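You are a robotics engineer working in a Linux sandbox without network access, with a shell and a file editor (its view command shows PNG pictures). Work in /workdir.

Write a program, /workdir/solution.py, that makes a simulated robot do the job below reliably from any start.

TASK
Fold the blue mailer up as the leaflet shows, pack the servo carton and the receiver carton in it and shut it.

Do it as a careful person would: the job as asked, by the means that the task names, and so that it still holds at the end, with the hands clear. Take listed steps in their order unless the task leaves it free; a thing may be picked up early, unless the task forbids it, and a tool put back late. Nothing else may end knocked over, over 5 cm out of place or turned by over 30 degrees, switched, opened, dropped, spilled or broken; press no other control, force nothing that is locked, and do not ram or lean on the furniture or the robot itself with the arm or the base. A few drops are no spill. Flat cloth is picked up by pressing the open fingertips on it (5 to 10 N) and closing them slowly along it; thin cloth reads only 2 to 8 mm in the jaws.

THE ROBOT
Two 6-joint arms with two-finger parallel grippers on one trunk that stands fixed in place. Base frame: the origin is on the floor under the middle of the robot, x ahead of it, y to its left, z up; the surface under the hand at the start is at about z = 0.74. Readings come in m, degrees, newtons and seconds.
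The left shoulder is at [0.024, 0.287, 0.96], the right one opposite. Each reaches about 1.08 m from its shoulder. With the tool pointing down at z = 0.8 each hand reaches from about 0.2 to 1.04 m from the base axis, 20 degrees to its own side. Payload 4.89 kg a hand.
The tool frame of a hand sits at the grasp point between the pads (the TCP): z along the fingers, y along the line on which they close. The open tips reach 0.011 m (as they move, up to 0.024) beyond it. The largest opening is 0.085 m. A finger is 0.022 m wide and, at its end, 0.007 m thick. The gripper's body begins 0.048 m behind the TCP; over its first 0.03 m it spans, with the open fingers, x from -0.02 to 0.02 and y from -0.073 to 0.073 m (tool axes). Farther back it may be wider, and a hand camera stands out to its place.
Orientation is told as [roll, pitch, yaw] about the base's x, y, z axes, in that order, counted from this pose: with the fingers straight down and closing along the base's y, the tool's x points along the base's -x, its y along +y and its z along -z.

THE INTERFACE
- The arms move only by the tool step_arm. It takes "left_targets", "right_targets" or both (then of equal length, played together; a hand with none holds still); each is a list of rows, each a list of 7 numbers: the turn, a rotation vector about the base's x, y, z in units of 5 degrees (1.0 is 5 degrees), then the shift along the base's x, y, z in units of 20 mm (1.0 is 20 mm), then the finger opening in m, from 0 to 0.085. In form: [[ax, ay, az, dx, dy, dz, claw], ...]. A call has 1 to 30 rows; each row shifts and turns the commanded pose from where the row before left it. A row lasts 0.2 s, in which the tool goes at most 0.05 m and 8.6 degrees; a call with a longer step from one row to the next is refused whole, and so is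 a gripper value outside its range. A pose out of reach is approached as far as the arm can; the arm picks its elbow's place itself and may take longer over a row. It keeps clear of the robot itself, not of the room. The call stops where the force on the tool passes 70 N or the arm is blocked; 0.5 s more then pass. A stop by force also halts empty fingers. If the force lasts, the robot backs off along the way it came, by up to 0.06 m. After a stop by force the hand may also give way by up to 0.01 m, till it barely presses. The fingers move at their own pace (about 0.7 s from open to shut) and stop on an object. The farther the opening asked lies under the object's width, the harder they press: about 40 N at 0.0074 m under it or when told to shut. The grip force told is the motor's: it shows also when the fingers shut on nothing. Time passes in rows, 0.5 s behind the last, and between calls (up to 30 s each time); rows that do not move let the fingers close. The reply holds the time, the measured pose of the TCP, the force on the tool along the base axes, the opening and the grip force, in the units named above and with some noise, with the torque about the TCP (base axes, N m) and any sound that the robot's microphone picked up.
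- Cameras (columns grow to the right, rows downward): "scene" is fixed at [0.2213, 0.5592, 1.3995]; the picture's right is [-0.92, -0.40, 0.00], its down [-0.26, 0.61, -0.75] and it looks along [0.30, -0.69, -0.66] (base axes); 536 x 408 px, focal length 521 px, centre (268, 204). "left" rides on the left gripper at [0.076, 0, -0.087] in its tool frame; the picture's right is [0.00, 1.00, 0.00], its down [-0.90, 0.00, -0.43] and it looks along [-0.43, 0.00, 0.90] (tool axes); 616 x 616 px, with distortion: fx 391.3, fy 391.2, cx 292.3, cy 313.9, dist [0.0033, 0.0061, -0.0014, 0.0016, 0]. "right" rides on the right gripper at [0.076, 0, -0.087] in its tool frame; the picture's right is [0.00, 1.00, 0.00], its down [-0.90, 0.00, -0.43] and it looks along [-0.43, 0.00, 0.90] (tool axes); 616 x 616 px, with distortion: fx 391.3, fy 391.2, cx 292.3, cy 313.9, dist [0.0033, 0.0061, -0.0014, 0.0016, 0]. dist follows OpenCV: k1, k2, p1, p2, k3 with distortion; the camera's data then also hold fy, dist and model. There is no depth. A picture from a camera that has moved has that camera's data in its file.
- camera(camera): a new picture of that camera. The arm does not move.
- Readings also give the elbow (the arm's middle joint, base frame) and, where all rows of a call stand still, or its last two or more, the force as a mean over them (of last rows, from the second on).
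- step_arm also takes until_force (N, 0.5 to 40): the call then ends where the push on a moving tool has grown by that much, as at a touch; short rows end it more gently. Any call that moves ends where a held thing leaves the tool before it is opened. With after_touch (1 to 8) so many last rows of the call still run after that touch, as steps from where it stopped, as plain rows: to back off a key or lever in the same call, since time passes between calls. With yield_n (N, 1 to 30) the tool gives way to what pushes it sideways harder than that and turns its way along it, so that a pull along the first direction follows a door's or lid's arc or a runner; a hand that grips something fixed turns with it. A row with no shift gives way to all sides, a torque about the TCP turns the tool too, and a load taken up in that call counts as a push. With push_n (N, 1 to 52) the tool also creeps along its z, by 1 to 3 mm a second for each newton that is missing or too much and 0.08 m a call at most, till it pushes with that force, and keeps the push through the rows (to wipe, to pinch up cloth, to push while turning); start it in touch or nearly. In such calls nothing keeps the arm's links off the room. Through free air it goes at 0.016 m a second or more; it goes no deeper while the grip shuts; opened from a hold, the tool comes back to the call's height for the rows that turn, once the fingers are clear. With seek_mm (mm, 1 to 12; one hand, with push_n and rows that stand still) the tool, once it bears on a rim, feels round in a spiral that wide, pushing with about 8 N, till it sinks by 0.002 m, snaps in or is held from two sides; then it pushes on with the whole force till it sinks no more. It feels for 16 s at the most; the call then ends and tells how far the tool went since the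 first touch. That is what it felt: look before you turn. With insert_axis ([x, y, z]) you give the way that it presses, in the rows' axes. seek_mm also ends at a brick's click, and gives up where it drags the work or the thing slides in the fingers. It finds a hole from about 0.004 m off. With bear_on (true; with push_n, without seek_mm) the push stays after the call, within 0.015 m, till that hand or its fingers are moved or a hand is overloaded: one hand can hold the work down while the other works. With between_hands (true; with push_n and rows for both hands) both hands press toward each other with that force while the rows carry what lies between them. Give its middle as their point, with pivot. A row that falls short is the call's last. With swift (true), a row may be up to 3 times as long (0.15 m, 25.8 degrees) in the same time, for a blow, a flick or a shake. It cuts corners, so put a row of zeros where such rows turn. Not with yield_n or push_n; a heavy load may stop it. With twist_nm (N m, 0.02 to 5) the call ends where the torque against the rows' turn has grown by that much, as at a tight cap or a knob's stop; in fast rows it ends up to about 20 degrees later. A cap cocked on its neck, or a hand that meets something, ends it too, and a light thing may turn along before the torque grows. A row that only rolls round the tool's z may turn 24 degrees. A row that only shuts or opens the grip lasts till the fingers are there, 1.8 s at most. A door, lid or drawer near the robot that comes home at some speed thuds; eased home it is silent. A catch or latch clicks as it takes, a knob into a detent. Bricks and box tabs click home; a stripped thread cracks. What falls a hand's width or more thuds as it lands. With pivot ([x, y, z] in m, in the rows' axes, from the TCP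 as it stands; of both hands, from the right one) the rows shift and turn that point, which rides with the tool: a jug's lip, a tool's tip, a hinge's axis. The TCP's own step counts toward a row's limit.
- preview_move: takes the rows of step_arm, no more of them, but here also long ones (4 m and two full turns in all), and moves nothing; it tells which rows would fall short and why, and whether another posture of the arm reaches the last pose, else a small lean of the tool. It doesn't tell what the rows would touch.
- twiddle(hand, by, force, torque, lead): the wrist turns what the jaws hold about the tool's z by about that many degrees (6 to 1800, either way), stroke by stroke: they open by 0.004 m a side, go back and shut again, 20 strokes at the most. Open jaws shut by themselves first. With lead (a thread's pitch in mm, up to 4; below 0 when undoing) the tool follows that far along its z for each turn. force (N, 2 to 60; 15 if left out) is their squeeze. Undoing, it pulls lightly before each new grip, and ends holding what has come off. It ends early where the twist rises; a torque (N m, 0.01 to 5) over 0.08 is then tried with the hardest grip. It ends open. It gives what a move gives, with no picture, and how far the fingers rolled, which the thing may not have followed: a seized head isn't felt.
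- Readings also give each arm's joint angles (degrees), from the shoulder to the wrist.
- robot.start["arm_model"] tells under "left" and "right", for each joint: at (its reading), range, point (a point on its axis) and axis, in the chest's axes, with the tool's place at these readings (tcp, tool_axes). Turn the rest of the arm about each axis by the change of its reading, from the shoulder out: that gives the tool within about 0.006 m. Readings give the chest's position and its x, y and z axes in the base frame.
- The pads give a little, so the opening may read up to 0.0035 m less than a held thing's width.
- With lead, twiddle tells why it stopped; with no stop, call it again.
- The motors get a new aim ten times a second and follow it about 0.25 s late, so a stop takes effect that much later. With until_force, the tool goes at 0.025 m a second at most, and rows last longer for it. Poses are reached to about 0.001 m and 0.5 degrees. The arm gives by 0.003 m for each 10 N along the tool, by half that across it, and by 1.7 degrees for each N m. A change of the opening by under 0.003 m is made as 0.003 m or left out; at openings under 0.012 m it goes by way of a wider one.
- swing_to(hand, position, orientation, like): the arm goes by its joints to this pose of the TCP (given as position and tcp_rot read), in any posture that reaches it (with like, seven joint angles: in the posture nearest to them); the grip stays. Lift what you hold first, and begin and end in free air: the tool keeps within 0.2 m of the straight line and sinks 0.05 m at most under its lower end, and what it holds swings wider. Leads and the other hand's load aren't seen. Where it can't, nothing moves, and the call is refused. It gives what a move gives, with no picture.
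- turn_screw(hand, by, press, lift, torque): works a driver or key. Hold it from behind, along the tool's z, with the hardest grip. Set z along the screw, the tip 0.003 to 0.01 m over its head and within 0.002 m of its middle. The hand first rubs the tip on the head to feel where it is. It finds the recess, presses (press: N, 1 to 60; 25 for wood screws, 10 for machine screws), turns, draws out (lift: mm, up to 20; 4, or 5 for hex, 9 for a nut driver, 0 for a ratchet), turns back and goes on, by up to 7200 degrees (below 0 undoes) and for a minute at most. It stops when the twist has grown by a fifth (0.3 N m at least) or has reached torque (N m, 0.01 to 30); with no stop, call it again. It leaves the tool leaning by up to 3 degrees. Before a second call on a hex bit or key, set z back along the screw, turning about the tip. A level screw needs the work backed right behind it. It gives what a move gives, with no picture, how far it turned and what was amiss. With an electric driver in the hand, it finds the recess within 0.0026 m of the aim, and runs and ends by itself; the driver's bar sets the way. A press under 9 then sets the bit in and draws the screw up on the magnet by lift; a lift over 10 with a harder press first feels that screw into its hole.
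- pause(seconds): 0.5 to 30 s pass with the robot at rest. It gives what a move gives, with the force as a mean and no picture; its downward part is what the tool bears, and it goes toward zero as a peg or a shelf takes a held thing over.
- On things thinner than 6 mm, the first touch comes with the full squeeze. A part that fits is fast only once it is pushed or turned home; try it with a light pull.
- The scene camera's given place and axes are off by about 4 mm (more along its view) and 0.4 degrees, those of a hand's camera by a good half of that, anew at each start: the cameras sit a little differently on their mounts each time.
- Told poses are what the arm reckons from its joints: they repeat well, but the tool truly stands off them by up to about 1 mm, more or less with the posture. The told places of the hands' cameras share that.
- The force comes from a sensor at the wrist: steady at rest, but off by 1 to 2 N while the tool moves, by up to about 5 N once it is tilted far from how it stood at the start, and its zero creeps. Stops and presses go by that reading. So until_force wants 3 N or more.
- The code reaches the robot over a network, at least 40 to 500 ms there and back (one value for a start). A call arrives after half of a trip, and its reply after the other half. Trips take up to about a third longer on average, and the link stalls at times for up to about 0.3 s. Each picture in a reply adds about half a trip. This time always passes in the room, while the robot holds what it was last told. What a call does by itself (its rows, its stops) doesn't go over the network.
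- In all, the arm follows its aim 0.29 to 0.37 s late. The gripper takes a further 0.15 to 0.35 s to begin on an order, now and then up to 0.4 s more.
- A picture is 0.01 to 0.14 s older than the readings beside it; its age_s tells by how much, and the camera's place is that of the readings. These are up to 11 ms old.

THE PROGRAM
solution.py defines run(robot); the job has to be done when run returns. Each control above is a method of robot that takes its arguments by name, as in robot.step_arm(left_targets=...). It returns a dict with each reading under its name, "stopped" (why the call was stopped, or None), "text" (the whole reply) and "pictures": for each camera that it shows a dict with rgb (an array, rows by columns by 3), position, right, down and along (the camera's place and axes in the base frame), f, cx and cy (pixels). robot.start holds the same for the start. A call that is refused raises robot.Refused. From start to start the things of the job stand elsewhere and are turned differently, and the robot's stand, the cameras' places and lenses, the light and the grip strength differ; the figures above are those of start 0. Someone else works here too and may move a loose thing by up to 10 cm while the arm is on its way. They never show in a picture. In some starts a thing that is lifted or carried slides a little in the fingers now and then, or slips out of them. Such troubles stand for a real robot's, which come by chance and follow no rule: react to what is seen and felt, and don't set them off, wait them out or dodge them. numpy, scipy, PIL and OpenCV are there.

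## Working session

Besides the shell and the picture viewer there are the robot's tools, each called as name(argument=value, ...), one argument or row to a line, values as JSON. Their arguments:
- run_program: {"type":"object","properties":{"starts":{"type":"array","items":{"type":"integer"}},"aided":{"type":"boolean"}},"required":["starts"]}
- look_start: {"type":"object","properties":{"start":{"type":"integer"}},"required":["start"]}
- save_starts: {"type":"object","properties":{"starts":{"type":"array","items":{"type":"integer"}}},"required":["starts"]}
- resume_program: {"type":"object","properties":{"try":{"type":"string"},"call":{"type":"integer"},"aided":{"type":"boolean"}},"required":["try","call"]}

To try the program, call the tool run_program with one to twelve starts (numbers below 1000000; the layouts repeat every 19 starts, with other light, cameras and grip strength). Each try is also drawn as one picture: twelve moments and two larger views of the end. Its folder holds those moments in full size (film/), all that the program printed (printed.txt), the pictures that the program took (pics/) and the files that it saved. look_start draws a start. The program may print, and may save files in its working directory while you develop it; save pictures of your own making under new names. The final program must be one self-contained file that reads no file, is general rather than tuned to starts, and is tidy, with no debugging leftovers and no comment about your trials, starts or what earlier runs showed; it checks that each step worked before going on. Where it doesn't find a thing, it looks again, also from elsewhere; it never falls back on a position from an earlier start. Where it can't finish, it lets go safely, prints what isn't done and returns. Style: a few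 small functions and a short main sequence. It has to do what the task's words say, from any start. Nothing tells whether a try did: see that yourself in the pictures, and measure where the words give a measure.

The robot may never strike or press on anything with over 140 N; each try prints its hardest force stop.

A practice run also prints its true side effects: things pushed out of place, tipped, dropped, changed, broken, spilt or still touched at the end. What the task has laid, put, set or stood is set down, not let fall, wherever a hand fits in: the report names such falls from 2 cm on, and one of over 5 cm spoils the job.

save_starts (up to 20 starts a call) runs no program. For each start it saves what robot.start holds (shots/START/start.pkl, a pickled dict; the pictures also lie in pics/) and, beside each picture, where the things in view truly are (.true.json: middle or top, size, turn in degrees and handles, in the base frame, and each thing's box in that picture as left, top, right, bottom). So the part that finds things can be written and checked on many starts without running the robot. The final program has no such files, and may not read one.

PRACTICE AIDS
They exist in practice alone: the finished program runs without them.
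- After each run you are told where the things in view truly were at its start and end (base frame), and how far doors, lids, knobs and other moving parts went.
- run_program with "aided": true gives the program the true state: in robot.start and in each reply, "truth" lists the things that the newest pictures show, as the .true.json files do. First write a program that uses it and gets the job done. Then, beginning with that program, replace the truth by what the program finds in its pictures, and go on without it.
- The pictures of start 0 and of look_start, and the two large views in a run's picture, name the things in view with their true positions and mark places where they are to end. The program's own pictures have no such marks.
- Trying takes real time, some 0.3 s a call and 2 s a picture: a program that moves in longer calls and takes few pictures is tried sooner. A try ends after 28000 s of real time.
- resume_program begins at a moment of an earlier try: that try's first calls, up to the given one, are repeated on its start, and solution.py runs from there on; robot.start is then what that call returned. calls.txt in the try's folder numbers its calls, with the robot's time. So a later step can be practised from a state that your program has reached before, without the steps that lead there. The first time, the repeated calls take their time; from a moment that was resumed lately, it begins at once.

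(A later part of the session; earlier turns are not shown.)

```bash
cd /workdir; sed -n 480,1000p dev/main.py
```

```text
def calibrate(cell):
    """Finds how each camera sits on its mount, from views of the flat blank all round."""
    for hand, s in SIDE.items():
        cell.move({h: [beside(cell, h, vec(330, 0, 350), upright(), OPEN)] for h in SIDE}, speed=40)
        views = []
        for offset, axes in ((vec(170, 0, 330), leaning(s * X, 27)),
                             (vec(0, 0, 280), upright(s * X)),
                             (vec(0, 0, 280), upright()),
                             (vec(0, 0, 280), upright(-s * X))):
            cell.follow(hand, [beside(cell, hand, offset, axes, OPEN)] * 3, speed=40)
            views.append(cell.view(hand))
    cell.move({h: [beside(cell, h, vec(330, 0, 350), upright(), OPEN)] for h in SIDE}, speed=40)


def work_place(cell, room):
    """Where the mailer's base is to lie, with `room` behind it."""
    return vec(0, max(cell.near_edge + 70, min(cell.far_edge - room, 560)), 0)


# ---------------------------------------------------------------- the cartons

def approach_carton(cell, name):
    """Brings the nearer hand over a carton, following it if it has moved; returns both."""
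    spot = cell.cartons[name]
    hand = "right" if spot[0] > cell.mailer["x"] else "left"
    for offset in (vec(0, 10, 170), vec(0, 20, 330), vec(0, -120, 330), vec(0, 140, 330)):
        cell.work_on({"x": spot[0], "y": spot[1], "yaw": 0})
        cell.go(hand, [offset] * 3, upright(), OPEN)
        carton = measure_carton(cell.view(hand), name)
        while carton:
            cell.work_on(carton)
            cell.cartons[name] = middle(carton)
            cell.go(hand, [vec(0, 0, carton["size"][2] + 55)] * 3, upright(), OPEN)
            before, carton = carton, measure_carton(cell.view(hand), name)
            if carton and np.linalg.norm(middle(carton) - middle(before)) < 10:
                carton["yaw"] = before["yaw"] + wrap(2 * (carton["yaw"] - before["yaw"])) / 2
                cell.work_on(carton)
                return hand, carton
    raise Trouble(f"the {name} is not to be seen")


def gripping(cell, hand):
    return cell.reading[hand + "_finger_force"] > 1.5


def pick_carton(cell, name):
    """Takes a carton lightly by its long sides; returns the hand and the fingertips' height."""
    hand, carton = approach_carton(cell, name)
    width, _, height = carton["size"]
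    grip, low = width - 2, max(4, height - 16)
    cell.follow(hand, [cell.pose(vec(0, 0, height + 12), upright(), width + 24, grip)] * 2)
    if cell.follow(hand, [cell.pose(vec(0, 0, low), upright(), width + 24, grip)], speed=5, until_force=8):
        raise Trouble(f"a finger met the {name}")
    cell.jaws(hand, grip)
    if not gripping(cell, hand):
        raise Trouble(f"the {name} is not in the fingers")
    return hand, low


def carry_carton(cell, name, frame, route):
    """Carries a carton along `route`, given in `frame`, and sets it down at its end."""
    hand, low = pick_carton(cell, name)
    try:
        cell.shift(hand, 18 * Z, speed=9, resumes=0)
        cell.work_on(frame)
        cell.go(hand, [spot + low * Z for spot in route[:-1]] + [route[-1] + (low + 12) * Z], upright(),
                speed=18, resumes=0)
        if not gripping(cell, hand):
            raise Trouble(f"the {name} slipped out of the fingers")
        cell.go(hand, [route[-1] + (low - 2) * Z], speed=2, until_force=4)
    finally:
        cell.cartons[name] = cell.aim[hand][0] * vec(1, 1, 0)
    cell.jaws(hand, cell.opening(hand) + 7)
    cell.shift(hand, 90 * Z, speed=15)


def clear_bench(cell):
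    """Sets the cartons aside, out of the way of the blank and the hands."""
    for name in CARTONS:
        busy = np.zeros(GRID.shape[:2], bool)
        for centre, reach in ((middle(cell.mailer), 380), (work_place(cell, 360), 440),
                              (work_place(cell, 290), 440)):
            busy |= np.linalg.norm(GRID - centre, axis=2) < reach
        distance = np.linalg.norm(GRID - cell.cartons[name], axis=2)
        if not busy.flat[distance.argmin()]:
            continue
        distance[busy | grown(~cell.free_table, 70) | (GRID[..., 1] > 720)] = np.inf
        x, y, _ = GRID.reshape(-1, 3)[distance.argmin()]
        attempt(cell, lambda: carry_carton(cell, name, {"x": x, "y": y, "yaw": 0}, [18 * Z, 0 * Z]))
        withdraw(cell)


def pack(cell):
    for name in CARTONS:
        look(cell)
        s = np.sign(cell.cartons[name][0] - cell.mailer["x"])
        route = [vec(230 * s, -3, 18), vec(190 * s, -3, 78), vec(27 * s, -3, 78), vec(27 * s, -3, 3)]
        attempt(cell, lambda: carry_carton(cell, name, cell.mailer, route))
    withdraw(cell)


# ---------------------------------------------------------------- front and back wall

def meet_edge(cell, hand, edge, out, axes, force):
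    """Sets the open hand's outer finger on the table and draws it against a panel's edge."""
    start = edge + out * (5 - OPEN / 2)
    cell.go(hand, [start + 30 * Z, start + 8 * Z, start + 8 * Z], axes, OPEN)
    zero = cell.force(hand)
    cell.go(hand, [start + 1.6 * Z] * 2, speed=4)
    press(cell, hand, -Z, 2.5, zero, 3, 1, steps=3)
    cell.shift(hand, -5 * out, speed=3)
    press(cell, hand, -out, force, zero, 3, 3, steps=6)
    return cell.tip(hand)[0]


def pry_path(start, out, length, angles, tighten=0):
    """The arc on which a fingertip lifts a panel by its edge."""
    radii = length - tighten * np.minimum(1, angles / 25) ** 2
    return [start + out * (r * cos(a) - length) + Z * r * sin(a) for r, a in zip(radii, angles)]


def grab_front_wall(cell):
    """Pries the front wall up and takes it between the pads; returns the hand that has it."""
    yaw = wrap(cell.mailer["yaw"])
    hand = "right" if yaw > -5 else "left"
    s = SIDE[hand] if abs(yaw) < 90 else -SIDE[hand]
    holder = OTHER[hand]
    hold_down(cell, holder, -15 * s, 5, leaning(cell.axes.T @ X * SIDE[holder], 45, cell.axes.T @ -Y))
    look(cell, [hand])
    axes, angle = leaning(-Y, 3, s * X), cell.mailer.get("front", 0)
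    cell.go(hand, [vec(35 * s, -80, 120)], axes, OPEN)
    if angle < 20:
        for force, top in ((13, 25), (10, 60)):
            start = meet_edge(cell, hand, vec(35 * s, -119, 0), -Y, axes, force)
            cell.go(hand, pry_path(start, -Y, 62.5, span(0, top, 2)), speed=10)
            if top < 60:
                cell.shift(hand, -15 * Y, speed=5)
    else:
        cell.go(hand, [vec(35 * s, -22 - 62.5 * cos(angle), 62.5 * sin(angle) - 14)])
    cell.go(hand, [vec(35 * s, -30, min(58, cell.tip(hand)[0][2] + 4)), vec(35 * s, -30, 32)],
            upright(s * X), speed=8)
    cell.follow(hand, [cell.pose(vec(35 * s, -56.5, 34.5), upright(s * X))] * 4, speed=8)
    withdraw(cell, [holder])
    cell.mailer["front"] = 90
    check_wall_held(cell, hand)
    return hand


def check_wall_held(cell, hand):
    if not 1.5 < cell.opening(hand) < 6:
        raise Trouble("the front wall is not in the fingers")


def drag(cell, hand, goal):
    """Slides the held mailer to `goal` and turns its lid away from the robot."""
    place, axes, _ = cell.aim[hand]
    start, yaw = middle(cell.mailer), wrap(cell.mailer["yaw"])
    path = []
    for t in span(0, 1, 0.1)[1:]:
        centre = start + (goal - start) * t
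        cell.mailer.update(x=centre[0], y=centre[1], yaw=yaw * (1 - t))
        cell.mailer["y"] -= max(0, np.hstack(mailer_solids(cell.mailer))[..., 1].max() + 25 - cell.far_edge)
        swing = turn(Z, -yaw * t)
        path.append((middle(cell.mailer) + swing @ (place - start), swing @ axes, 0))
    cell.follow(hand, path, speed=15)
    cell.work_on(cell.mailer)
    check_wall_held(cell, hand)


def tip_base(cell, hand):
    """Starts the back crease by tipping the base up while the back wall is held down."""
    holder = OTHER[hand]
    s = SIDE[holder]
    look(cell, [holder])
    hold_down(cell, holder, 55 * s, 95, leaning(vec(0.8 * s, 0.6, 0), 45, vec(-0.8 * s, -0.6, 0)))
    tip, axes = cell.tip(hand)

    def tipped(angle):
        lean = turn(-X, max(0, angle - 60))
        crease = vec(0, 56.5 - 113 * cos(angle), 1.5 + 113 * sin(angle))
        return cell.pose(crease + lean @ (tip - vec(0, -56.5, 1.5)), lean @ axes)

    cell.follow(hand, [tipped(a) for a in span(0, 88)], speed=12)
    cell.pause(5)
    cell.follow(hand, [tipped(a) for a in span(88, 50)], speed=12)
    cell.go(holder, [cell.tip(holder)[0] + vec(20 * s, 15, 25), vec(300 * s, 120, 150)])
    withdraw(cell, [holder])
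    cell.follow(hand, [tipped(a) for a in span(50, 0)], speed=12)
    cell.mailer["back"] = 42


def release_front_wall(cell, hand):
    tip, axes = cell.tip(hand)
    crease = vec(0, -56.5, 1.5)
    cell.follow(hand, [cell.pose(crease + turn(X, a) @ (tip - crease), turn(X, a) @ axes) for a in span(0, 30)])
    cell.jaws(hand, 50)
    cell.shift(hand, 60 * Z)


def start_creases(cell):
    """Brings the blank square before the robot, with both long walls half way up."""
    hand = grab_front_wall(cell)
    drag(cell, hand, work_place(cell, 360))
    tip_base(cell, hand)
    drag(cell, hand, work_place(cell, 290))
    release_front_wall(cell, hand)


def crease_back_wall(cell, over):
    """Swings the back wall over by the lid's end, then bends it on close to its crease."""
    def at(angle, radius, drop=0):
        return vec(-15, 67.5, 1.5 - drop) + turn(X, angle) @ vec(0, radius, -1.5)

    def by_end(angle):
        inset = np.interp(angle, (40, 90, 165), (32, 23, 18))
        return at(angle, 228, inset) if angle < 90 else at(angle, 228 - inset)

    first = cell.mailer["back"] - 12
    hand = "right"
    cell.go(hand, [vec(150, -50, 300), vec(150, 260, 260), by_end(first) + vec(0, 15, 50), by_end(first)],
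            upright(), 0)
    cell.go(hand, [by_end(a) for a in span(first, 135, 2.5)], speed=12)
    cell.go(hand, [at(135, 50)] + [at(a, 50) for a in span(135, over, 2.5)], speed=15)
    cell.pause(6)
    cell.go(hand, [at(a, 50) for a in span(over, 135)] + [by_end(a) for a in span(135, 78)], speed=15)
    cell.shift(hand, 70 * Z)


def crease_front_wall(cell, over):
    def at(angle):
        along = turn(-X, angle) @ vec(0, -(62.5 if angle < 90 else 50), -1.5)
        return vec(-25, -67.5, 1.5) + along - 14 * Z * (angle < 90)

    first = cell.mailer["front"] - 13
    hand = "right"
    cell.go(hand, [vec(150, -100, 250), vec(-25, -130, 130), at(first)], upright(), 0)
    cell.go(hand, [at(a) for a in span(first, over, 2.5)], speed=12)
    cell.pause(6)
    cell.go(hand, [at(a) for a in span(over, 75)], speed=12)
    cell.shift(hand, 80 * Z)


def raise_walls(cell):
    look(cell)
    start_creases(cell)
    look(cell, expected={"front": 50, "back": 42})
    hold_down(cell, "left", -140, -20, leaning(-X, 45))
    look(cell, ["right"])
    crease_back_wall(cell, 163)
    look(cell, ["right"], {"back": 90})
    crease_front_wall(cell, 161)
    look(cell, expected={"front": 90, "back": 90})


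# ---------------------------------------------------------------- ears and side walls

def hold_base(cell, hand):
    s = SIDE[hand]
    hold_down(cell, hand, 30 * s, -7, leaning(s * X, 20, s * X))


def fold_ear(cell, hand, end, over=155):
    """Sweeps an ear in over the base; `end` is 1 for the back wall's and -1 for the front wall's."""
    s = SIDE[hand]

    def at(angle, height):
        along, face = vec(s * cos(angle), -end * sin(angle), 0), vec(-s * sin(angle), -end * cos(angle), 0)
        skew = end * np.interp(angle, (0, 155), (10, -20 if end > 0 else 0))
        axes = pointing(-vec(s * sin(50), np.tan(np.radians(skew)), cos(50)), -Y)
        return cell.pose(vec(95 * s, 56.5 * end, height) + 34 * along - face * (1.5 + tip_bulge(axes, face)), axes)

    inward = [at(a, np.interp(a, (70, 155), (26, 18))) for a in span(-55, over, 8)]
    place, axes, _ = inward[0]
    cell.follow(hand, [(place + cell.axes @ d, axes, 0)
                       for d in (vec(90 * s, 30 * end, 100), vec(15 * s, 30 * end, 0), 0 * Z)])
    cell.follow(hand, inward, speed=12)
    cell.pause(5)
    cell.follow(hand, [at(a, np.interp(a, (100, 155), (14, 18))) for a in span(over, 65, 8)], speed=12)
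    cell.shift(hand, vec(50 * s, 0, 60))


def fold_ears(cell):
    for hand in SIDE:
        hold_base(cell, OTHER[hand])
        look(cell, [hand])
        fold_ear(cell, hand, 1)
        fold_ear(cell, hand, -1)
        look(cell, expected={"front": 85, "back": 85, hand + " front ear": 88, hand + " back ear": 88})


def pry_side(cell, hand):
    """Lifts the side flap off the table, far enough for a finger to get under it."""
    out = SIDE[hand] * X
    axes = leaning(out, 3)
    cell.go(hand, [190 * out + 120 * Z], axes, OPEN)
    for force, tighten, top in ((7, 8, 25), (5, 12, 36)):
        start = meet_edge(cell, hand, 228 * out, out, axes, force)
        cell.go(hand, pry_path(start, out, 129.8, span(0, top, 2.5), tighten), speed=12)
        cell.pause(2)
        down = span(top, 12, 6)
        cell.go(hand, [tip + out * 0.6 * (top - a)
                       for tip, a in zip(pry_path(start, out, 129.8, down, tighten), down)], speed=12)


def roll_side(cell, hand):
    """Raises the side flap, rolls it over the ears and presses its tabs home; True on their click."""
    s = SIDE[hand]

    def pad_at(x, z, opening=60):
        return cell.pose(vec(s * (x + opening / 2), -3, z), upright(), opening)

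    def back_at(x, z):
        return pad_at(x + 12.5, z)

    def raised(angle):
        radius, drop = np.interp(angle, (7, 30), (129, 121)), np.interp(angle, (7, 30, 60), (14, 15, 20))
        return back_at(98.2 + radius * cos(angle) + 1.5 * sin(angle), max(3, 1.5 + radius * sin(angle) - drop))

    cell.follow(hand, [back_at(245, 30), back_at(240, 3), back_at(232, 3)])
    cell.follow(hand, [raised(a) for a in span(7, 90)]
                + [back_at(85, 100), back_at(70, 96), pad_at(70, 87), pad_at(60, 76)], speed=12)
    cell.follow(hand, [pad_at(56, 66), pad_at(56, 50, 54), pad_at(62, 34, 44), pad_at(62, 34, 44)], speed=8)
    for pose in (pad_at(72, 24, 30), pad_at(82, 22, 19), pad_at(91, 22, 8)):
        cell.follow(hand, [pose] * 2, speed=8)
    cell.jaws(hand, 0)
    clicked = "click" in cell.reading["text"]
    for _ in range(7):
        if clicked or cell.force(hand)[2] > 50:
            break
        cell.shift(hand, -4 * Z, speed=4)
        clicked = "click" in cell.reading["text"]
    cell.jaws(hand, 30)
    return clicked


def lock_sides(cell):
    for hand in SIDE:
        hold_base(cell, OTHER[hand])
        look(cell, [hand])
        pry_side(cell, hand)
        clicked = roll_side(cell, hand)
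        look(cell, expected={hand + " outer": 90, hand + " top": 81, hand + " inner": 98, "front": 90, "back": 90})
        if not clicked:
            raise Trouble("no click")


# ---------------------------------------------------------------- the lid

def hold_side_wall(cell, hand):
    axes = leaning(-Y, 30)
    spot = vec(95 * SIDE[hand], -15, 42)
    cell.follow(hand, [cell.pose(spot - axes[:, 2] * back, axes, 40, 0) for back in (110, 0, 0)])
    cell.jaws(hand, 0)
    cell.shift(hand, -3 * Z)


def release_side_wall(cell, hand):
    cell.jaws(hand, 40)
    cell.shift(hand, -100 * cell.tip(hand)[1][:, 2])


def fold_tuck(cell, hand, over=82):
    """Takes the tuck flap by a corner and bends it forward."""
    s = SIDE[hand]

    def at(angle, opening=0, back=0):
        sway, bend = np.interp(angle, (0, 60), (0, 10)), turn(X, angle)
        crease = vec(0, 56.5 + 109.8 * sin(sway), 64.3 + 109.8 * cos(sway))
        axes = leaning(s * X, 45, s * X)
        return cell.pose(crease + bend @ (vec(50 * s, 0, 22) - axes[:, 2] * back), bend @ axes, opening, 0)

    cell.follow(hand, [at(0, 60, 90), at(0, 60), at(0, 60)])
    cell.jaws(hand, 0)
    cell.follow(hand, [at(a) for a in span(0, over, 6)])
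    cell.pause(6)
    cell.follow(hand, [at(a) for a in span(over, 52, 6)])
    cell.jaws(hand, 40)
    cell.follow(hand, [at(52, 40, 90)])


def fold_wing(cell, hand, over=170):
    s = SIDE[hand]

    def at(angle):
        along, face = vec(s * cos(angle), -sin(angle), 0), vec(-s * sin(angle), -cos(angle), 0)
        skew = np.interp(angle, (0, 170), (10, -25))
        axes = pointing(-vec(s * sin(65), np.tan(np.radians(skew)), cos(65)), -Y)
        return cell.pose(vec(87 * s, 56.5, 120) + 42 * along - face * (1.5 + tip_bulge(axes, face)), axes)

    place, axes, _ = at(-25)
    cell.follow(hand, [(place + cell.axes @ d, axes, 0) for d in (vec(100 * s, -40, 80), vec(50 * s, 0, 0), 0 * Z)])
    cell.follow(hand, [at(a) for a in span(-25, over, 8)], speed=12)
    cell.pause(5)
    cell.follow(hand, [at(a) for a in span(over, 70, 8)], speed=12)
    cell.shift(hand, 70 * s * X)


def fold_lid_flaps(cell):
    for hand in ("right", "left"):
        look(cell)
        hold_side_wall(cell, OTHER[hand])
        look(cell, [hand])
        if hand == "right":
            fold_tuck(cell, hand)
            look(cell, [hand], {"tuck": 47})
        fold_wing(cell, hand)
        release_side_wall(cell, OTHER[hand])
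        look(cell, expected={hand + " wing": 92, "tuck": 47, "lid": 0})


def back_up(cell, hand):
    """Stands the fingertips behind the back wall, so that the box cannot slide away."""
    s = SIDE[hand]
    axes = leaning(vec(s, 1, 0), 55, vec(-s, -1, 0))
    spot = vec(0, 58.5 + tip_bulge(axes, -Y), 30)
    cell.go(hand, [vec(200 * s, 0, 230), vec(160 * s, 130, 130), spot + vec(20 * s, 30, 10), spot, spot], axes, 0)


def close_lid(cell, hand):
    """Steers the tuck flap in behind the front wall with one finger, then presses the lid with the other."""
    def front_finger(tip, tilt, opening=60):
        centre = tip + vec(0, cos(tilt), sin(tilt)) * opening / 2
        return cell.pose(centre, leaning(-Y, tilt, SIDE[hand] * X), opening)

    def rear_finger(tip, tilt):
        return front_finger(tip - vec(0, cos(tilt), sin(tilt)) * OPEN, tilt, OPEN)

    def on_tuck(lid, tuck, tilt, radius):
        ridge = vec(0, 56.5 - 109.8 * sin(lid), 64.3 + 109.8 * cos(lid))
        clear = 1.5 + 7 * max(0, sin(90 + tilt - lid - tuck))
        return front_finger(ridge + turn(X, lid + tuck) @ vec(0, clear, radius), tilt)

    keys = np.array([(0, cell.mailer["tuck"] - 14, 0, 36), (0, 55, 0, 36), (5, 75, 0, 38), (10, 92, 0, 41),
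                     (25, 98, 8, 42), (40, 104, 15, 42), (52, 109, 20, 42), (58, 111, 20, 42)])
    place, axes, opening = on_tuck(*keys[0])
    cell.follow(hand, [(place + cell.axes @ d, axes, opening) for d in (vec(0, -50, 80), 30 * Z, 0 * Z)])
    cell.follow(hand, [on_tuck(*(a + (b - a) * t)) for a, b in zip(keys, keys[1:])
                       for t in (0.25, 0.5, 0.75, 1, 1)], speed=12)
    for pose in (front_finger(vec(0, -47, 76), 14), front_finger(vec(0, -49, 71), 8),
                 rear_finger(vec(0, 5, 77), 3), rear_finger(vec(0, 2, 68), 0), rear_finger(vec(0, 1, 63), 0)):
        cell.follow(hand, [pose] * 2, speed=8)
    cell.pause(5)
    cell.shift(hand, 40 * Z, speed=5)


def shut(cell):
    back_up(cell, "left")
    close_lid(cell, "right")
    cell.shift("left", vec(-30, 30, 20))
    look(cell, expected={"lid": 90, "tuck": 90})


# ---------------------------------------------------------------- the job

def let_go(cell):
    for hand in SIDE:
        if gripping(cell, hand) and cell.opening(hand) > 12:
            cell.shift(hand, -cell.tip(hand)[0][2] * Z, speed=4, until_force=4)
        cell.jaws(hand, min(OPEN, cell.opening(hand) + 10))
    withdraw(cell)


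def attempt(cell, step, tries=3):
    """Runs a step; after trouble, lets go and runs it again."""
    for left in reversed(range(tries)):
        try:
            return step()
        except Trouble:
            if not left:
                raise
            let_go(cell)


STEPS = [survey, calibrate, clear_bench, raise_walls, fold_ears, lock_sides, pack, fold_lid_flaps, shut]


def run(robot):
    cell = Cell(robot)
    for step in STEPS:
        step(cell)
```

```bash
cd /workdir; for f in solution.py dev/harness.py dev/off.py dev/cal.py dev/ed.py dev/mont.py dev/last.sh dev/top.py; do echo "=== $f"; cat $f; done; nproc; free -g
```

```text
=== solution.py
import sys; sys.path.insert(0,'/workdir/dev')
import harness
def run(robot):
    harness.run(robot,steer=True,verbose=('close_lid',),steps=['survey','calibrate','clear_bench','raise_walls','fold_ears','lock_sides','pack','fold_lid_flaps','shut'])
=== dev/harness.py
"""dev wrapper: logs, saves views with truth, optionally steers by truth"""
import sys,pickle,traceback,builtins,time,json
import numpy as np
import main as M
np.set_printoptions(suppress=True,precision=1)
def log(*a):
    with open('log.txt','a') as f: builtins.print(*a,file=f)
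NAMES={'front wall':'front','back wall':'back','lid':'lid','tuck flap':'tuck'}
for s in ('left','right'):
    for k,v in {'front ear':'front ear','back ear':'back ear','outer wall':'outer','wall top':'top','inner wall':'inner','lid wing':'wing'}.items(): NAMES[s+' '+k]=s+' '+v
short=lambda n:(n[0].upper()+''.join(w[0] for w in n.split()[1:]) if ' ' in n else n)
fm=lambda v:'('+','.join(f'{x:.1f}' for x in v)+')'
class H:
    truth={}; cartons={}; fresh=set(); n=0; steer=False; verbose=(); views=[]; cell=None; t=0; tilt=0
def note(r):
    H.t=r.get('time_s',H.t); t=r.get('truth') or []
    if isinstance(t,dict): t=t['things']
    for x in t:
        n=x['name']
        if n=='blue mailer':
            H.truth.update(x=-x['centre'][1]*1000,y=x['centre'][0]*1000,yaw=M.wrap(x['yaw']+90)); H.tilt=x['tilt']; H.fresh|={'x','y','yaw'}
        elif n[12:] in NAMES: H.truth[NAMES[n[12:]]]=x['now']; H.fresh.add(NAMES[n[12:]])
        elif n in M.CARTONS: H.cartons[n]=(-x['centre'][1]*1000,x['centre'][0]*1000,x['centre'][2]*1000-740,M.wrap(2*x['yaw'])/2,x['tilt'])
    P={'front wall':(0,-56.5),'back wall':(0,56.5),'left outer wall':(-98.2,0),'right outer wall':(98.2,0)}
    a=[];b=[]
    for x in t:
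        n=x['name'][12:]
        if x['name']=='blue mailer': a.append((0,0)); b.append((-x['centre'][1]*1000,x['centre'][0]*1000))
        if n in P: a.append(P[n]); b.append((-x['pivot'][1]*1000,x['pivot'][0]*1000))
        if n.endswith('wall top') and abs(H.truth.get(n.split()[0]+' outer',9))<2: a.append((161.3*M.SIDE[n.split()[0]],0)); b.append((-x['pivot'][1]*1000,x['pivot'][0]*1000))
    if len(a)>=4 and H.tilt<1:
        a=np.array(a)@[1,1j]; b=np.array(b)@[1,1j]; q=np.sum((b-b.mean())*np.conj(a-a.mean())); q/=abs(q); c=b.mean()-q*a.mean()
        H.truth.update(x=c.real,y=c.imag,yaw=np.degrees(np.angle(q)))
def state(m,only=None): return ' '.join(f'{short(k)}={v:.0f}' for k,v in m.items() if k not in('x','y','yaw') and abs(v)>1.4 and (only is None or k in only))
class Proxy:
    def __init__(s,robot): s.r=robot; s.start=robot.start; s.Refused=robot.Refused; note(robot.start)
    def __getattr__(s,name):
        def call(**kw):
            if name!='camera': H.fresh=set()
            r=getattr(s.r,name)(**kw); H.n+=1; note(r)
            extra=[l[:200] for l in r['text'].split('\n') if not l.startswith(('time_s','left_','right_','chest')) and not any(k in l for k in ('joints allow','changed by as much','stops so far','hardest press'))]
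            fr=[f.name for f in traceback.extract_stack() if f.filename.endswith('main.py') and f.name not in('send','move','follow','go','shift','jaws','run','attempt','<lambda>','<listcomp>')]
            if name!='camera' and extra: log(f'   #{H.n}','>'.join(fr[-2:]),extra)
            if name=='camera':
                p=dict(r['pictures'][kw['camera']]); p['rgb']=M.cv2.imencode('.png',np.asarray(p['rgb'],np.uint8))[1]
                H.views.append(dict(hand=kw['camera'],n=H.n,who='>'.join(fr),truth=dict(H.truth),fresh=set(H.fresh),cartons=dict(H.cartons),pic=p))
            elif any(v in fr for v in H.verbose) and fr[-1] not in ('look','withdraw'):
                c=H.cell; old=c.reading; c.reading=r; out=''
                for h in M.SIDE:
                    if h+'_targets' in kw or name=='pause':
                        p,R,_=c.measured(h,0); out+=f" {h[0]}{fm(c.axes.T@(p+R[:,2]*M.tip_length(c.opening(h))-c.origin))} F{fm(c.force(h))} o{c.opening(h):.1f} g{r[h+'_finger_force']:.0f}"
                    elif np.linalg.norm(c.force(h))>2: out+=f" [{h[0]} F{fm(c.force(h))}]"
                c.reading=old; log(f' #{H.n} {fr[-1]}{out}',state(H.truth,H.fresh))
            return r
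        return call
def patch():
    look0=M.look; fit0=M.fit; agree0=M.agreement; mc0=M.measure_carton
    def agreement(views,solids):
        H.agree=agree0(views,solids); return 1 if H.steer and len(solids)>1 else H.agree
    M.agreement=agreement
    def look(cell,hands=M.SIDE,expected=None,**kw):
        t0=time.process_time(); look0(cell,hands,expected,**kw); m=cell.mailer; T=H.truth
        who=traceback.extract_stack()[-2].name
        if 'x' in T: err=f"err({m['x']-T['x']:.1f},{m['y']-T['y']:.1f},{M.wrap(m['yaw']-T['yaw']):.1f}) "+' '.join(f"{short(k)}{m[k]-T.get(k,0):+.0f}" for k in expected or ())+' | true '+state(T)
        else: err=state(m)
        log(f"#{H.n} t{H.t:.0f} look[{''.join(h[0] for h in hands)}] {who} ({m['x']:.0f},{m['y']:.0f},{m['yaw']:.0f}) a{H.agree:.2f} cpu{time.process_time()-t0:.0f}",err)
        if H.steer: cell.mailer.update(T); cell.work_on(cell.mailer)
        save(cell)
    M.look=look
    def measure_carton(view,name):
        t0=time.process_time(); c=mc0(view,name); T=H.cartons.get(name)
        if c is None: log(f'#{H.n} {name} not measured',T)
        elif T: log(f"#{H.n} {name} {c['size']} a{H.agree:.2f} cpu{time.process_time()-t0:.0f} err({c['x']-T[0]:.1f},{c['y']-T[1]:.1f},{M.wrap(2*(c['yaw']-T[3]))/2:.0f}) true{fm(T)}")
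        else: log(f"#{H.n} {name} {c['size']} a{H.agree:.2f} ({c['x']:.0f},{c['y']:.0f},{c['yaw']:.0f})")
        return c
    M.measure_carton=measure_carton
    init0=M.Cell.__init__
    def init(s,r): init0(s,r); H.cell=s
    M.Cell.__init__=init
    tinit=M.Trouble.__init__
    def trouble(s,*a): log(f'!! #{H.n} Trouble',*a,'in',traceback.extract_stack()[-2].name); tinit(s,*a)
    M.Trouble.__init__=trouble
def save(cell):
    pickle.dump({k:v for k,v in cell.__dict__.items() if k not in('robot','reading')},open(f'state_{H.n+H.n0}.pkl','wb'))
def run(robot,steer=False,verbose=(),steps=None,resume=None):
    H.steer=steer; H.verbose=verbose; H.n0=0; patch(); robot=Proxy(robot); t0=time.time()
    try:
        if steps is None: M.run(robot)
        else:
            cell=M.Cell(robot)
            if resume:
                cell.__dict__.update(pickle.load(open(resume,'rb'))); H.n=int(resume.split('_')[-1][:-4])
            for s in steps:
                (getattr(M,s) if isinstance(s,str) else s)(cell); save(cell)
                log(f'== #{H.n} t{H.t:.0f} real{time.time()-t0:.0f} done',s if isinstance(s,str) else '')
                if s=='survey': log('edges',cell.near_edge,cell.far_edge,cell.mailer,cell.cartons)
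    except Exception as e: log('EXC',repr(e)[:200],[(f.name,f.lineno) for f in traceback.extract_tb(e.__traceback__)][1:])
    pickle.dump(H.views,open('views.pkl','wb'))
=== dev/off.py
import sys,pickle,glob,numpy as np,cv2
sys.path.insert(0,'/workdir/dev')
import main as M
def load(run):
    V=pickle.load(open(f'/workdir/runs/{run}/views.pkl','rb'))
    for v in V: v['pic']['rgb']=cv2.imdecode(v['pic']['rgb'],1)
    return V
def mk(v,err=None):
    w=M.View(v['pic'],np.zeros(6) if err is None else err); w.expect(w.colour['blue']); return w
def overlay(w,m,zoom=1):
    im=np.ascontiguousarray(w.picture['rgb'][:,:,::-1]); im=cv2.resize(im,None,fx=zoom,fy=zoom,interpolation=cv2.INTER_CUBIC)
    for s in M.mailer_solids(m):
        cv2.polylines(im,[cv2.convexHull(np.int32(16*((w.pixels(s.reshape(-1,3))+0.5)*zoom-0.5)))],True,(0,255,255),1,cv2.LINE_AA,4)
    return im[::-1,::-1]
if __name__=='__main__':
    V=load(sys.argv[1]); ims=[overlay(mk(v),v['truth']) for v in V if str(v['n']) in sys.argv[2:]]
    while len(ims)%2: ims.append(ims[0]*0)
    cv2.imwrite('/workdir/dev/m1.png',np.vstack([np.hstack(ims[i:i+2]) for i in range(0,len(ims),2)]))
=== dev/cal.py
from off import *
import time
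np.set_printoptions(suppress=True,precision=1)
def calibrate(groups,m,use):
    "groups: hand -> list of views"
    hands=list(groups); errs={h:groups[h][0].mount_error for h in hands}
    views=[g[i] for g in groups.values() for i in use]
    values=np.r_[m['x'],m['y'],m['yaw'],np.zeros(12)]
    for shrink in (7,3):
        def residual(v):
            for i,h in enumerate(hands): errs[h][:]=v[3+6*i:9+6*i]
            S=M.mailer_solids(dict(zip(('x','y','yaw'),v)))
            return np.concatenate([w.mismatch(S,shrink) for w in views]+[PRIOR*v[3:]/shrink])
        values,c=M.minimise(residual,values,0.5); residual(values)
    return values
PRIOR=0.6
def cal_run(V,use=(0,1,2,3)):
    errs={h:np.zeros(6) for h in M.SIDE}
    C=[v for v in V if 'calibrate' in v['who']]; T=C[-1]['truth']
    groups={h:[mk(v,errs[h]) for v in C if v['hand']==h] for h in M.SIDE}
    _,m=M.fit([g[0] for g in groups.values()],M.mailer_solids,{k:T[k]+2 for k in('x','y','yaw')})
    d=lambda m:np.array([m['x']-T['x'],m['y']-T['y'],m['yaw']-T['yaw']])
    before=[d(M.fit([g[0]],M.mailer_solids,m)[1]) for g in groups.values()]
    t=time.time(); v=calibrate(groups,m,use); t=time.time()-t
    after=[d(M.fit([g[0]],M.mailer_solids,m)[1]) for g in groups.values()]
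    return errs,before,after,v,t
if __name__=='__main__':
  for run in sys.argv[1:]:
    V=load(run)
    for use in ((0,1,2,3),(0,1,3)):
        errs,b,a,v,t=cal_run(V,use); print(run,use,'before',*b,'after',*a,v[3:],'%.0fs'%t)
=== dev/ed.py
class Ed:
    def __init__(s,f='/workdir/dev/main.py'): s.f=f; s.s=open(f).read()
    def sub(s,old,new,n=1):
        assert s.s.count(old)==n,(s.s.count(old),old); s.s=s.s.replace(old,new)
    def block(s,start,end,new):
        i=s.s.index(start); j=s.s.index(end,i) if end else len(s.s); s.s=s.s[:i]+new+s.s[j:]
    def save(s): open(s.f,'w').write(s.s)
=== dev/mont.py
import cv2,sys,numpy as np,glob,os
def mont(files,out,cols=3,size=None,flip=False,label=True):
    ims=[]
    for f in files:
        im=cv2.imread(f)
        if flip and 'scene' not in f: im=np.ascontiguousarray(im[::-1,::-1])
        if size:
            s=size/max(im.shape[:2]); im=cv2.resize(im,None,fx=s,fy=s,interpolation=cv2.INTER_AREA if s<1 else cv2.INTER_CUBIC)
        if label: cv2.putText(im,os.path.basename(f)[:-4],(4,16),0,0.55,(0,0,255),2)
        ims.append(im)
    H=max(i.shape[0] for i in ims);W=max(i.shape[1] for i in ims)
    rows=(len(ims)+cols-1)//cols
    M=np.zeros((H*rows,W*cols,3),np.uint8)
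    for k,im in enumerate(ims): M[k//cols*H:k//cols*H+im.shape[0],k%cols*W:k%cols*W+im.shape[1]]=im
    cv2.imwrite(out,M)
if __name__=='__main__':
    mont(sys.argv[5:],sys.argv[1],int(sys.argv[2]),int(sys.argv[3]) or None,int(sys.argv[4]))
=== dev/last.sh
#!/bin/bash
ls -d /workdir/runs/* | tail -${1:-1} | head -1
=== dev/top.py
import sys,cv2,numpy as np
sys.path.insert(0,'/workdir/dev')
from rect import *
def top(c,res=0.003):
    # world top view: up = +x, left = +y
    im=rectify(c,[0,0],-90,0.74,(-0.7,0.7),(0.1,1.3),res)[:,:,::-1].copy()
    for x in np.arange(0.2,1.3,0.1):
        cv2.putText(im,'%.1f'%x,(0,int((1.3-x)/res)+4),0,0.35,(0,0,255),1)
        for y in np.arange(-0.6,0.7,0.1): cv2.circle(im,(int((0.7-y)/res),int((1.3-x)/res)),1,(0,0,255),-1)
    return im
if __name__=='__main__':
    ims=[top(load(f'shots/{s}/pics/000_scene'),0.0036) for s in sys.argv[1:]]
    for im,s in zip(ims,sys.argv[1:]): cv2.putText(im,s,(30,20),0,0.7,(0,255,0),2)
    while len(ims)%4: ims.append(ims[0]*0)
    cv2.imwrite('dev/m.png',np.vstack([np.hstack(ims[i:i+4]) for i in range(0,len(ims),4)]))
2
               total        used        free      shared  buff/cache   available
Mem:               3           0           3           0           0           3
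Swap:              0           0           0
```

View /workdir/start0/pics/000_scene.png

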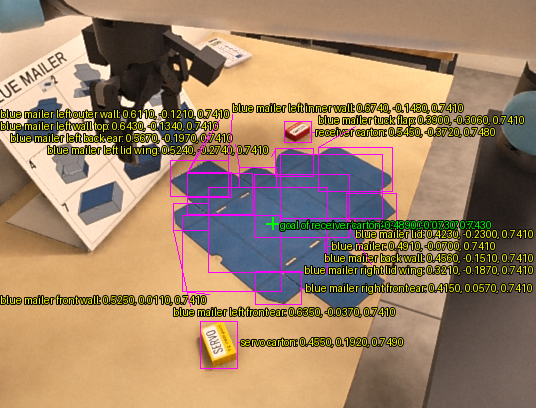

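```bash
cd /workdir; tail -32 runs/045_start9/log.txt | cut -c1-230; ls runs/045_start9 | head -80 | tr '\n' ' '; grep -n "" runs/045_start9/calls.txt | tail -25 | cut -c1-120
```

```text
#278 t605 look[lr] lock_sides (-5,575,2) a0.97 cpu1 err(1.1,7.9,-0.2) Ro+2 Rt-0 Ri-0 front-1 back+3 | true Rfe=90 Lbe=90 front=89 Li=97 Lt=83 Lo=90 Ro=90 Rt=81 back=89 Ri=98 Lfe=90 Rbe=90
== #278 t605 real454 done lock_sides
#283 t610 look[lr] pack (-5,568,2) a0.92 cpu0 err(0.9,0.6,-0.2)  | true Rfe=90 Lbe=90 front=89 Li=97 Lt=83 Lo=90 Ro=90 Rt=81 back=89 Ri=98 Lfe=90 Rbe=90
#285 servo carton (36, 58, 18) a0.96 cpu0 err(-0.5,1.6,-0) true(-485.0,488.0,9.0,0.0,0.0)
#287 servo carton (36, 58, 18) a0.98 cpu0 err(-0.5,1.8,0) true(-485.0,488.0,9.0,0.0,0.0)
!! #290 Trouble the servo carton is not in the fingers in pick_carton
#295 servo carton (36, 58, 18) a0.95 cpu0 err(-0.6,1.7,0) true(-569.0,490.0,9.0,0.0,0.0)
#297 servo carton (36, 58, 18) a0.98 cpu0 err(-0.0,2.3,0) true(-569.0,490.0,9.0,0.0,0.0)
#311 t661 look[lr] pack (-5,567,2) a0.90 cpu0 err(1.0,0.2,-0.3)  | true Rfe=90 Lbe=90 front=89 Li=97 Lt=83 Lo=90 Ro=90 Rt=81 back=89 Ri=98 Lfe=90 Rbe=90
#313 receiver carton (34, 52, 17) a0.97 cpu0 err(1.6,-0.5,-0) true(409.0,721.0,8.0,0.0,0.0)
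#315 receiver carton (34, 52, 17) a0.98 cpu0 err(1.3,-0.9,0) true(409.0,721.0,8.0,0.0,0.0)
== #325 t690 real494 done pack
#330 t695 look[lr] fold_lid_flaps (-5,567,2) a0.87 cpu0 err(0.9,0.3,-0.2)  | true Rfe=90 Lbe=90 front=89 Li=97 Lt=83 Lo=90 Ro=90 Rt=81 back=89 Ri=98 Lfe=90 Rbe=90
#337 t706 look[r] fold_lid_flaps (-5,566,1) a0.88 cpu0 err(0.6,-1.6,-1.3)  | true Rfe=90 Lbe=90 front=89 Li=98 Lt=83 Lo=90 Ro=90 Rt=81 back=89 Ri=98 Lfe=90 Rbe=90
#348 t737 look[r] fold_lid_flaps (-5,571,1) a0.86 cpu0 err(1.1,2.2,-1.0) tuck-4 | true Rfe=90 Lbe=90 front=89 Li=98 Lt=83 Lo=90 Ro=90 Rt=81 tuck=52 back=89 Ri=98 Lfe=90 Rbe=90
#360 t769 look[lr] fold_lid_flaps (-5,576,2) a0.88 cpu1 err(0.5,8.1,0.4) Rw+2 tuck-12 lid+5 | true Rfe=90 Lbe=90 front=90 Li=97 Lt=82 Lo=90 Ro=90 Rt=81 tuck=52 back=89 Ri=98 Lfe=90 Rw=94 Rbe=90
#365 t774 look[lr] fold_lid_flaps (-5,571,3) a0.84 cpu0 err(1.0,2.6,0.9)  | true Rfe=90 Lbe=90 front=90 Li=97 Lt=82 Lo=90 Ro=90 Rt=81 tuck=52 back=89 Ri=98 Lfe=90 Rw=94 Rbe=90
#372 t785 look[l] fold_lid_flaps (-5,571,3) a0.87 cpu0 err(0.9,2.7,1.5)  | true Rfe=90 Lbe=90 front=90 Li=97 Lt=82 Lo=90 Ro=90 Rt=81 tuck=52 back=89 Ri=99 Lfe=90 Rw=94 Rbe=90
#384 t818 look[lr] fold_lid_flaps (-6,577,2) a0.87 cpu1 err(0.2,7.8,0.3) Lw+4 tuck-12 lid+5 | true Lw=92 Rfe=90 Lbe=90 front=90 Li=97 Lt=82 Lo=90 Ro=90 Rt=81 tuck=52 back=89 Ri=98 Lfe=90 Rw=94 Rbe=90
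== #384 t818 real582 done fold_lid_flaps
 #386 close_lid r(-0.4,71.1,209.0) F(-0.0,-0.2,0.3) o60.9 g0 Lw=92 Lbe=90 Li=97 Lt=82 Lo=90 Rt=81 tuck=52 back=89 Ri=98 Rw=94 Rbe=90
 #387 close_lid [l F(0.4,2.6,1.3)] r(-0.1,-17.3,106.1) F(0.5,-1.9,4.7) o61.2 g2 Lw=92 Lbe=90 front=90 Li=97 Lt=82 lid=53 Lo=90 Rt=81 tuck=100 back=91 Rw=94 Rbe=90
 #388 close_lid [l F(0.4,3.2,1.3)] r(-0.1,-18.1,94.9) F(0.5,-3.4,4.3) o61.2 g2 Lw=92 Lbe=90 front=90 Li=97 Lt=82 lid=59 Lo=90 Rt=81 tuck=103 back=91 Rw=94 Rbe=90
 #389 close_lid [l F(0.4,3.7,1.1)] r(0.4,-17.9,86.2) F(0.5,-2.4,4.0) o61.2 g2 Lw=92 Lbe=90 front=90 Li=97 Lt=82 lid=59 Lo=90 Rt=81 tuck=104 back=91 Ri=98 Rw=94
 #390 close_lid [l F(0.6,4.0,0.7)] r(0.1,-16.6,86.6) F(2.9,-2.5,18.6) o62.6 g10 Lw=92 Lbe=90 front=90 Li=97 Lt=82 lid=59 Lo=90 Rt=81 tuck=104 back=91 Ri=98 Rw=94
 #391 close_lid r(0.1,-35.9,77.7) F(0.4,0.8,5.2) o85.1 g1 Lw=92 Rfe=90 Lbe=90 front=89 Lt=82 lid=71 Rt=81 tuck=60 back=91 Ri=98 Lfe=90 Rw=94
 #392 close_lid r(0.4,-38.8,71.6) F(-0.3,1.3,4.3) o85.1 g1 Lw=92 Rfe=90 Lbe=90 front=89 Lt=82 lid=81 Rt=81 tuck=60 back=91 Ri=98 Lfe=90 Rw=94
 #393 close_lid r(0.4,-38.9,68.2) F(0.6,0.8,8.0) o85.8 g1 Lw=92 Rfe=90 Lbe=90 front=90 Lt=82 lid=85 Rt=81 tuck=56 back=91 Ri=98 Lfe=90 Rw=94
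 #394 pause l(0.4,67.9,30.2) F(0.5,1.4,0.7) o0.0 g24 r(0.4,-38.9,68.0) F(0.3,0.9,8.2) o85.8 g1 Lw=92 Rfe=90 Lbe=90 front=90 Lt=82 lid=85 Rt=81 tuck=56 back=91 Ri=98 Lfe=90 Rw=94
 #395 close_lid r(0.6,-40.6,104.4) F(-1.0,-0.2,-0.4) o85.1 g0 Lw=92 Lbe=90 front=90 Li=97 Lt=82 lid=58 Lo=90 Rt=81 tuck=56 back=91 Rw=94 Rbe=90
#401 t862 look[lr] shut (-3,561,2) a0.94 cpu1 err(1.8,-2.6,-0.1) lid+6 tuck+23 | true Lw=92 Rfe=90 Lbe=90 front=90 Li=97 Lt=82 lid=52 Lo=90 Ro=90 Rt=81 tuck=56 back=91 Ri=98 Lfe=90 Rw=94 Rbe=90
== #401 t862 real603 done shut
calls.txt film film.png log.txt pics printed.txt solution.py state_105.pkl state_111.pkl state_123.pkl state_134.pkl state_141.pkl state_156.pkl state_163.pkl state_178.pkl state_185.pkl state_223.pkl state_230.pkl state_25.pkl state_278.pkl state_283.pkl state_311.pkl state_325.pkl state_330.pkl state_337.pkl state_348.pkl state_360.pkl state_365.pkl state_372.pkl state_384.pkl state_401.pkl state_51.pkl state_56.pkl state_6.pkl state_62.pkl state_87.pkl views.pkl 377:377 805.7 s step_arm
378:378 807.9 s step_arm
379:379 809.6 s step_arm
380:380 812.6 s step_arm
381:381 815.2 s step_arm
382:382 815.3 s camera
383:383 815.4 s camera
384:384 817.7 s step_arm
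385:385 823.6 s step_arm
386:386 828.0 s step_arm
387:387 834.8 s step_arm
388:388 836.5 s step_arm
389:389 837.9 s step_arm
390:390 839.7 s step_arm
391:391 841.2 s step_arm
392:392 842.4 s step_arm
393:393 843.5 s step_arm
394:394 849.1 s pause
395:395 851.7 s step_arm
396:396 853.0 s step_arm
397:397 857.2 s step_arm
398:398 859.1 s step_arm
399:399 859.2 s camera
400:400 859.4 s camera
401:401 861.5 s step_arm
```

```bash
cd /workdir; sed -n '/def close/,$p' dev/steps.py | head -80
```

```text
(no output)
```

```bash
cd /workdir; for r in runs/03[5-9]* runs/04[0-4]*; do echo "$r: $(grep -E 'lid=' $r/log.txt 2>/dev/null | tail -1 | cut -c1-220)"; done; grep -n "def " dev/steps.py | tr '\n' ' '
```

```text
runs/035_start1: 
runs/036_start1: #19 t=166.9 front161 r:(-25.0,-21.5,29.5) F(2.2,-12.5,21.0) o0 F=147 B=90 lid=2 Lfe=-21 Lbe=-22 Ltop=2 Rfe=-21 |M0,3,1 y-88 t0 
runs/037_start1: 
runs/038_start1: 
runs/039_start1: #36 t=544.1  l:(-47.4,37.7,119.8) F(-1.1,-1.9,0.4) o0 F=90 B=89 lid=-4 Lwing=159 Rwing=92 |M0,1,2 y-88 t0 
runs/040_start1: #25 t=622.0 end r:(299.6,12.6,218.7) F(-0.3,-0.4,-0.2) o85 l:(-300.5,13.0,219.4) F(-0.6,0.6,-0.2) o0 F=89 B=91 lid=91 Lwing=93 Rwing=91 |M0,0,1 y-88 t0 
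runs/041_start1: 
runs/042_start1: 
runs/043_start1: #124 t276 look[r] raise_walls (3,558,-1) a0.96 cpu0 err(3.3,0.6,-1.2) back+3 | true Rbe=-30 Lt=2 back=93 front=49 Lbe=-30 lid=2
runs/044_start1: 
6:def lean(d,deg,cam=-Y): 10:def span(a,b,step=6): return np.linspace(a,b,int(np.ceil(abs(b-a)/step))+1) 11:def go(b,h,pts,R=None,o=None,**kw): 16:def path(b,h,poses,**kw): return b.move(**{h:poses},**kw) 17:def by(b,h,d,**kw): return go(b,h,[b.cur(h)[0]+d]*2,**kw) 18:def jaws(b,h,o): p,R=b.cmd[h]; return b.move(**{h:[(p,R,o)]*2}) 19:def away(b,h,z=150): 21:def press(b,h,d,N,f0,k=4.0,most=6,tol=None): 26:def hold(b,h,p,deg=45,N=35,cam=-Y): 30:def pry(b,h,hinge,out,L,upto,cam,N,shrink=0,step=100): 35:    def at(a): 43:def reach(R,n,depth=6): 46:def grip(b,a,r,x=25,o=0.0): 48:def see(b,tag): 51:def front_handle(b): 58:def carry(b,goal,yaw): 63:def hold_base(b,h): hold(b,h,(SIDE[h]*20,-12),30,cam=SIDE[h]*X) 64:def meet(b,h,c,out,R,o,N): 69:def arc(p,out,L,a,shrink,drop=0): 72:def follow(b,h,f,angles,tag,**kw): 75:def back_wall(b): 88:def front_wall(b): 90:    def f(a): 96:def ear(b,h,sy,over=155): 98:    def f(a): 107:def ears(b,h): 110:def press_at(b,h,p,R,N=35): 113:def carry(b,goal,yaw): 116:def tip_up(b): 118:    def f(a,lean_): 128:def back_wall(b): 130:    def f(a): 136:def side_pry(b,h,N=7,shrink=8,upto=(0,8,16,25,35)): 142:def away(b,h,z=150): 145:def roll(b,h): 147:    def back(x,z,o=60): 150:    def pad(x,z,o): return b.pose(A(s*(x+o/2),y,z),UP,o/1000) 151:    def up(a): 161:def back_wall(b,over=156): 163:    def at(a,r,drop=0): return A(-15,56.5+11,1.5-drop)+r*A(0,cosd(a),sind(a))+1.5*A(0,sind(a),-cosd(a)) 164:    def f(a): 172:def front_wall(b,over=156): 174:    def f(a): 180:def ear(b,h,sy,over=155): 182:    def f(a,z): 194:def hold_base(b,h): hold(b,h,(SIDE[h]*30,-7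),20,cam=SIDE[h]*X) 195:def ear(b,h,sy,over=155): 197:    def f(a,z): 209:def side_pry(b,h,N=7,shrink=8,upto=(0,35)): 215:def roll(b,h): 217:    def back(x,z,o=60): return b.pose(A(s*(x+12.5+o/2),y,z),UP,o/1000) 218:    def pad(x,z,o): return b.pose(A(s*(x+o/2),y,z),UP,o/1000) 219:    def up(a): 228:def roll(b,h): 230:    def back(x,z,o=60): return b.pose(A(s*(x+12.5+o/2),y,z),UP,o/1000) 231:    def pad(x,z,o): return b.pose(A(s*(x+o/2),y,z),UP,o/1000) 232:    def up(a): 244:def side(b,h): 246:def side_pry(b,h): 253:def hold_wall(b,h): 256:def let_wall(b,h): 258:def tuck(b,h,turn=100): 260:    def f(a,o=0.0,back=0): 267:def wing(b,h,over=170): 269:    def f(a,z=120): 277:def backstop(b,h): 280:def shut(b,h): 281:    def ridge(phi): return A(0,56.5-109.8*sind(phi),64.3+109.8*cosd(phi)) 282:    def front(p,tilt,o=60): 284:    def rear(p,tilt,o): return front(p-A(0,cosd(tilt),sind(tilt))*o,tilt,o) 285:    def on_tuck(phi,tau,tilt,r=42): 
```

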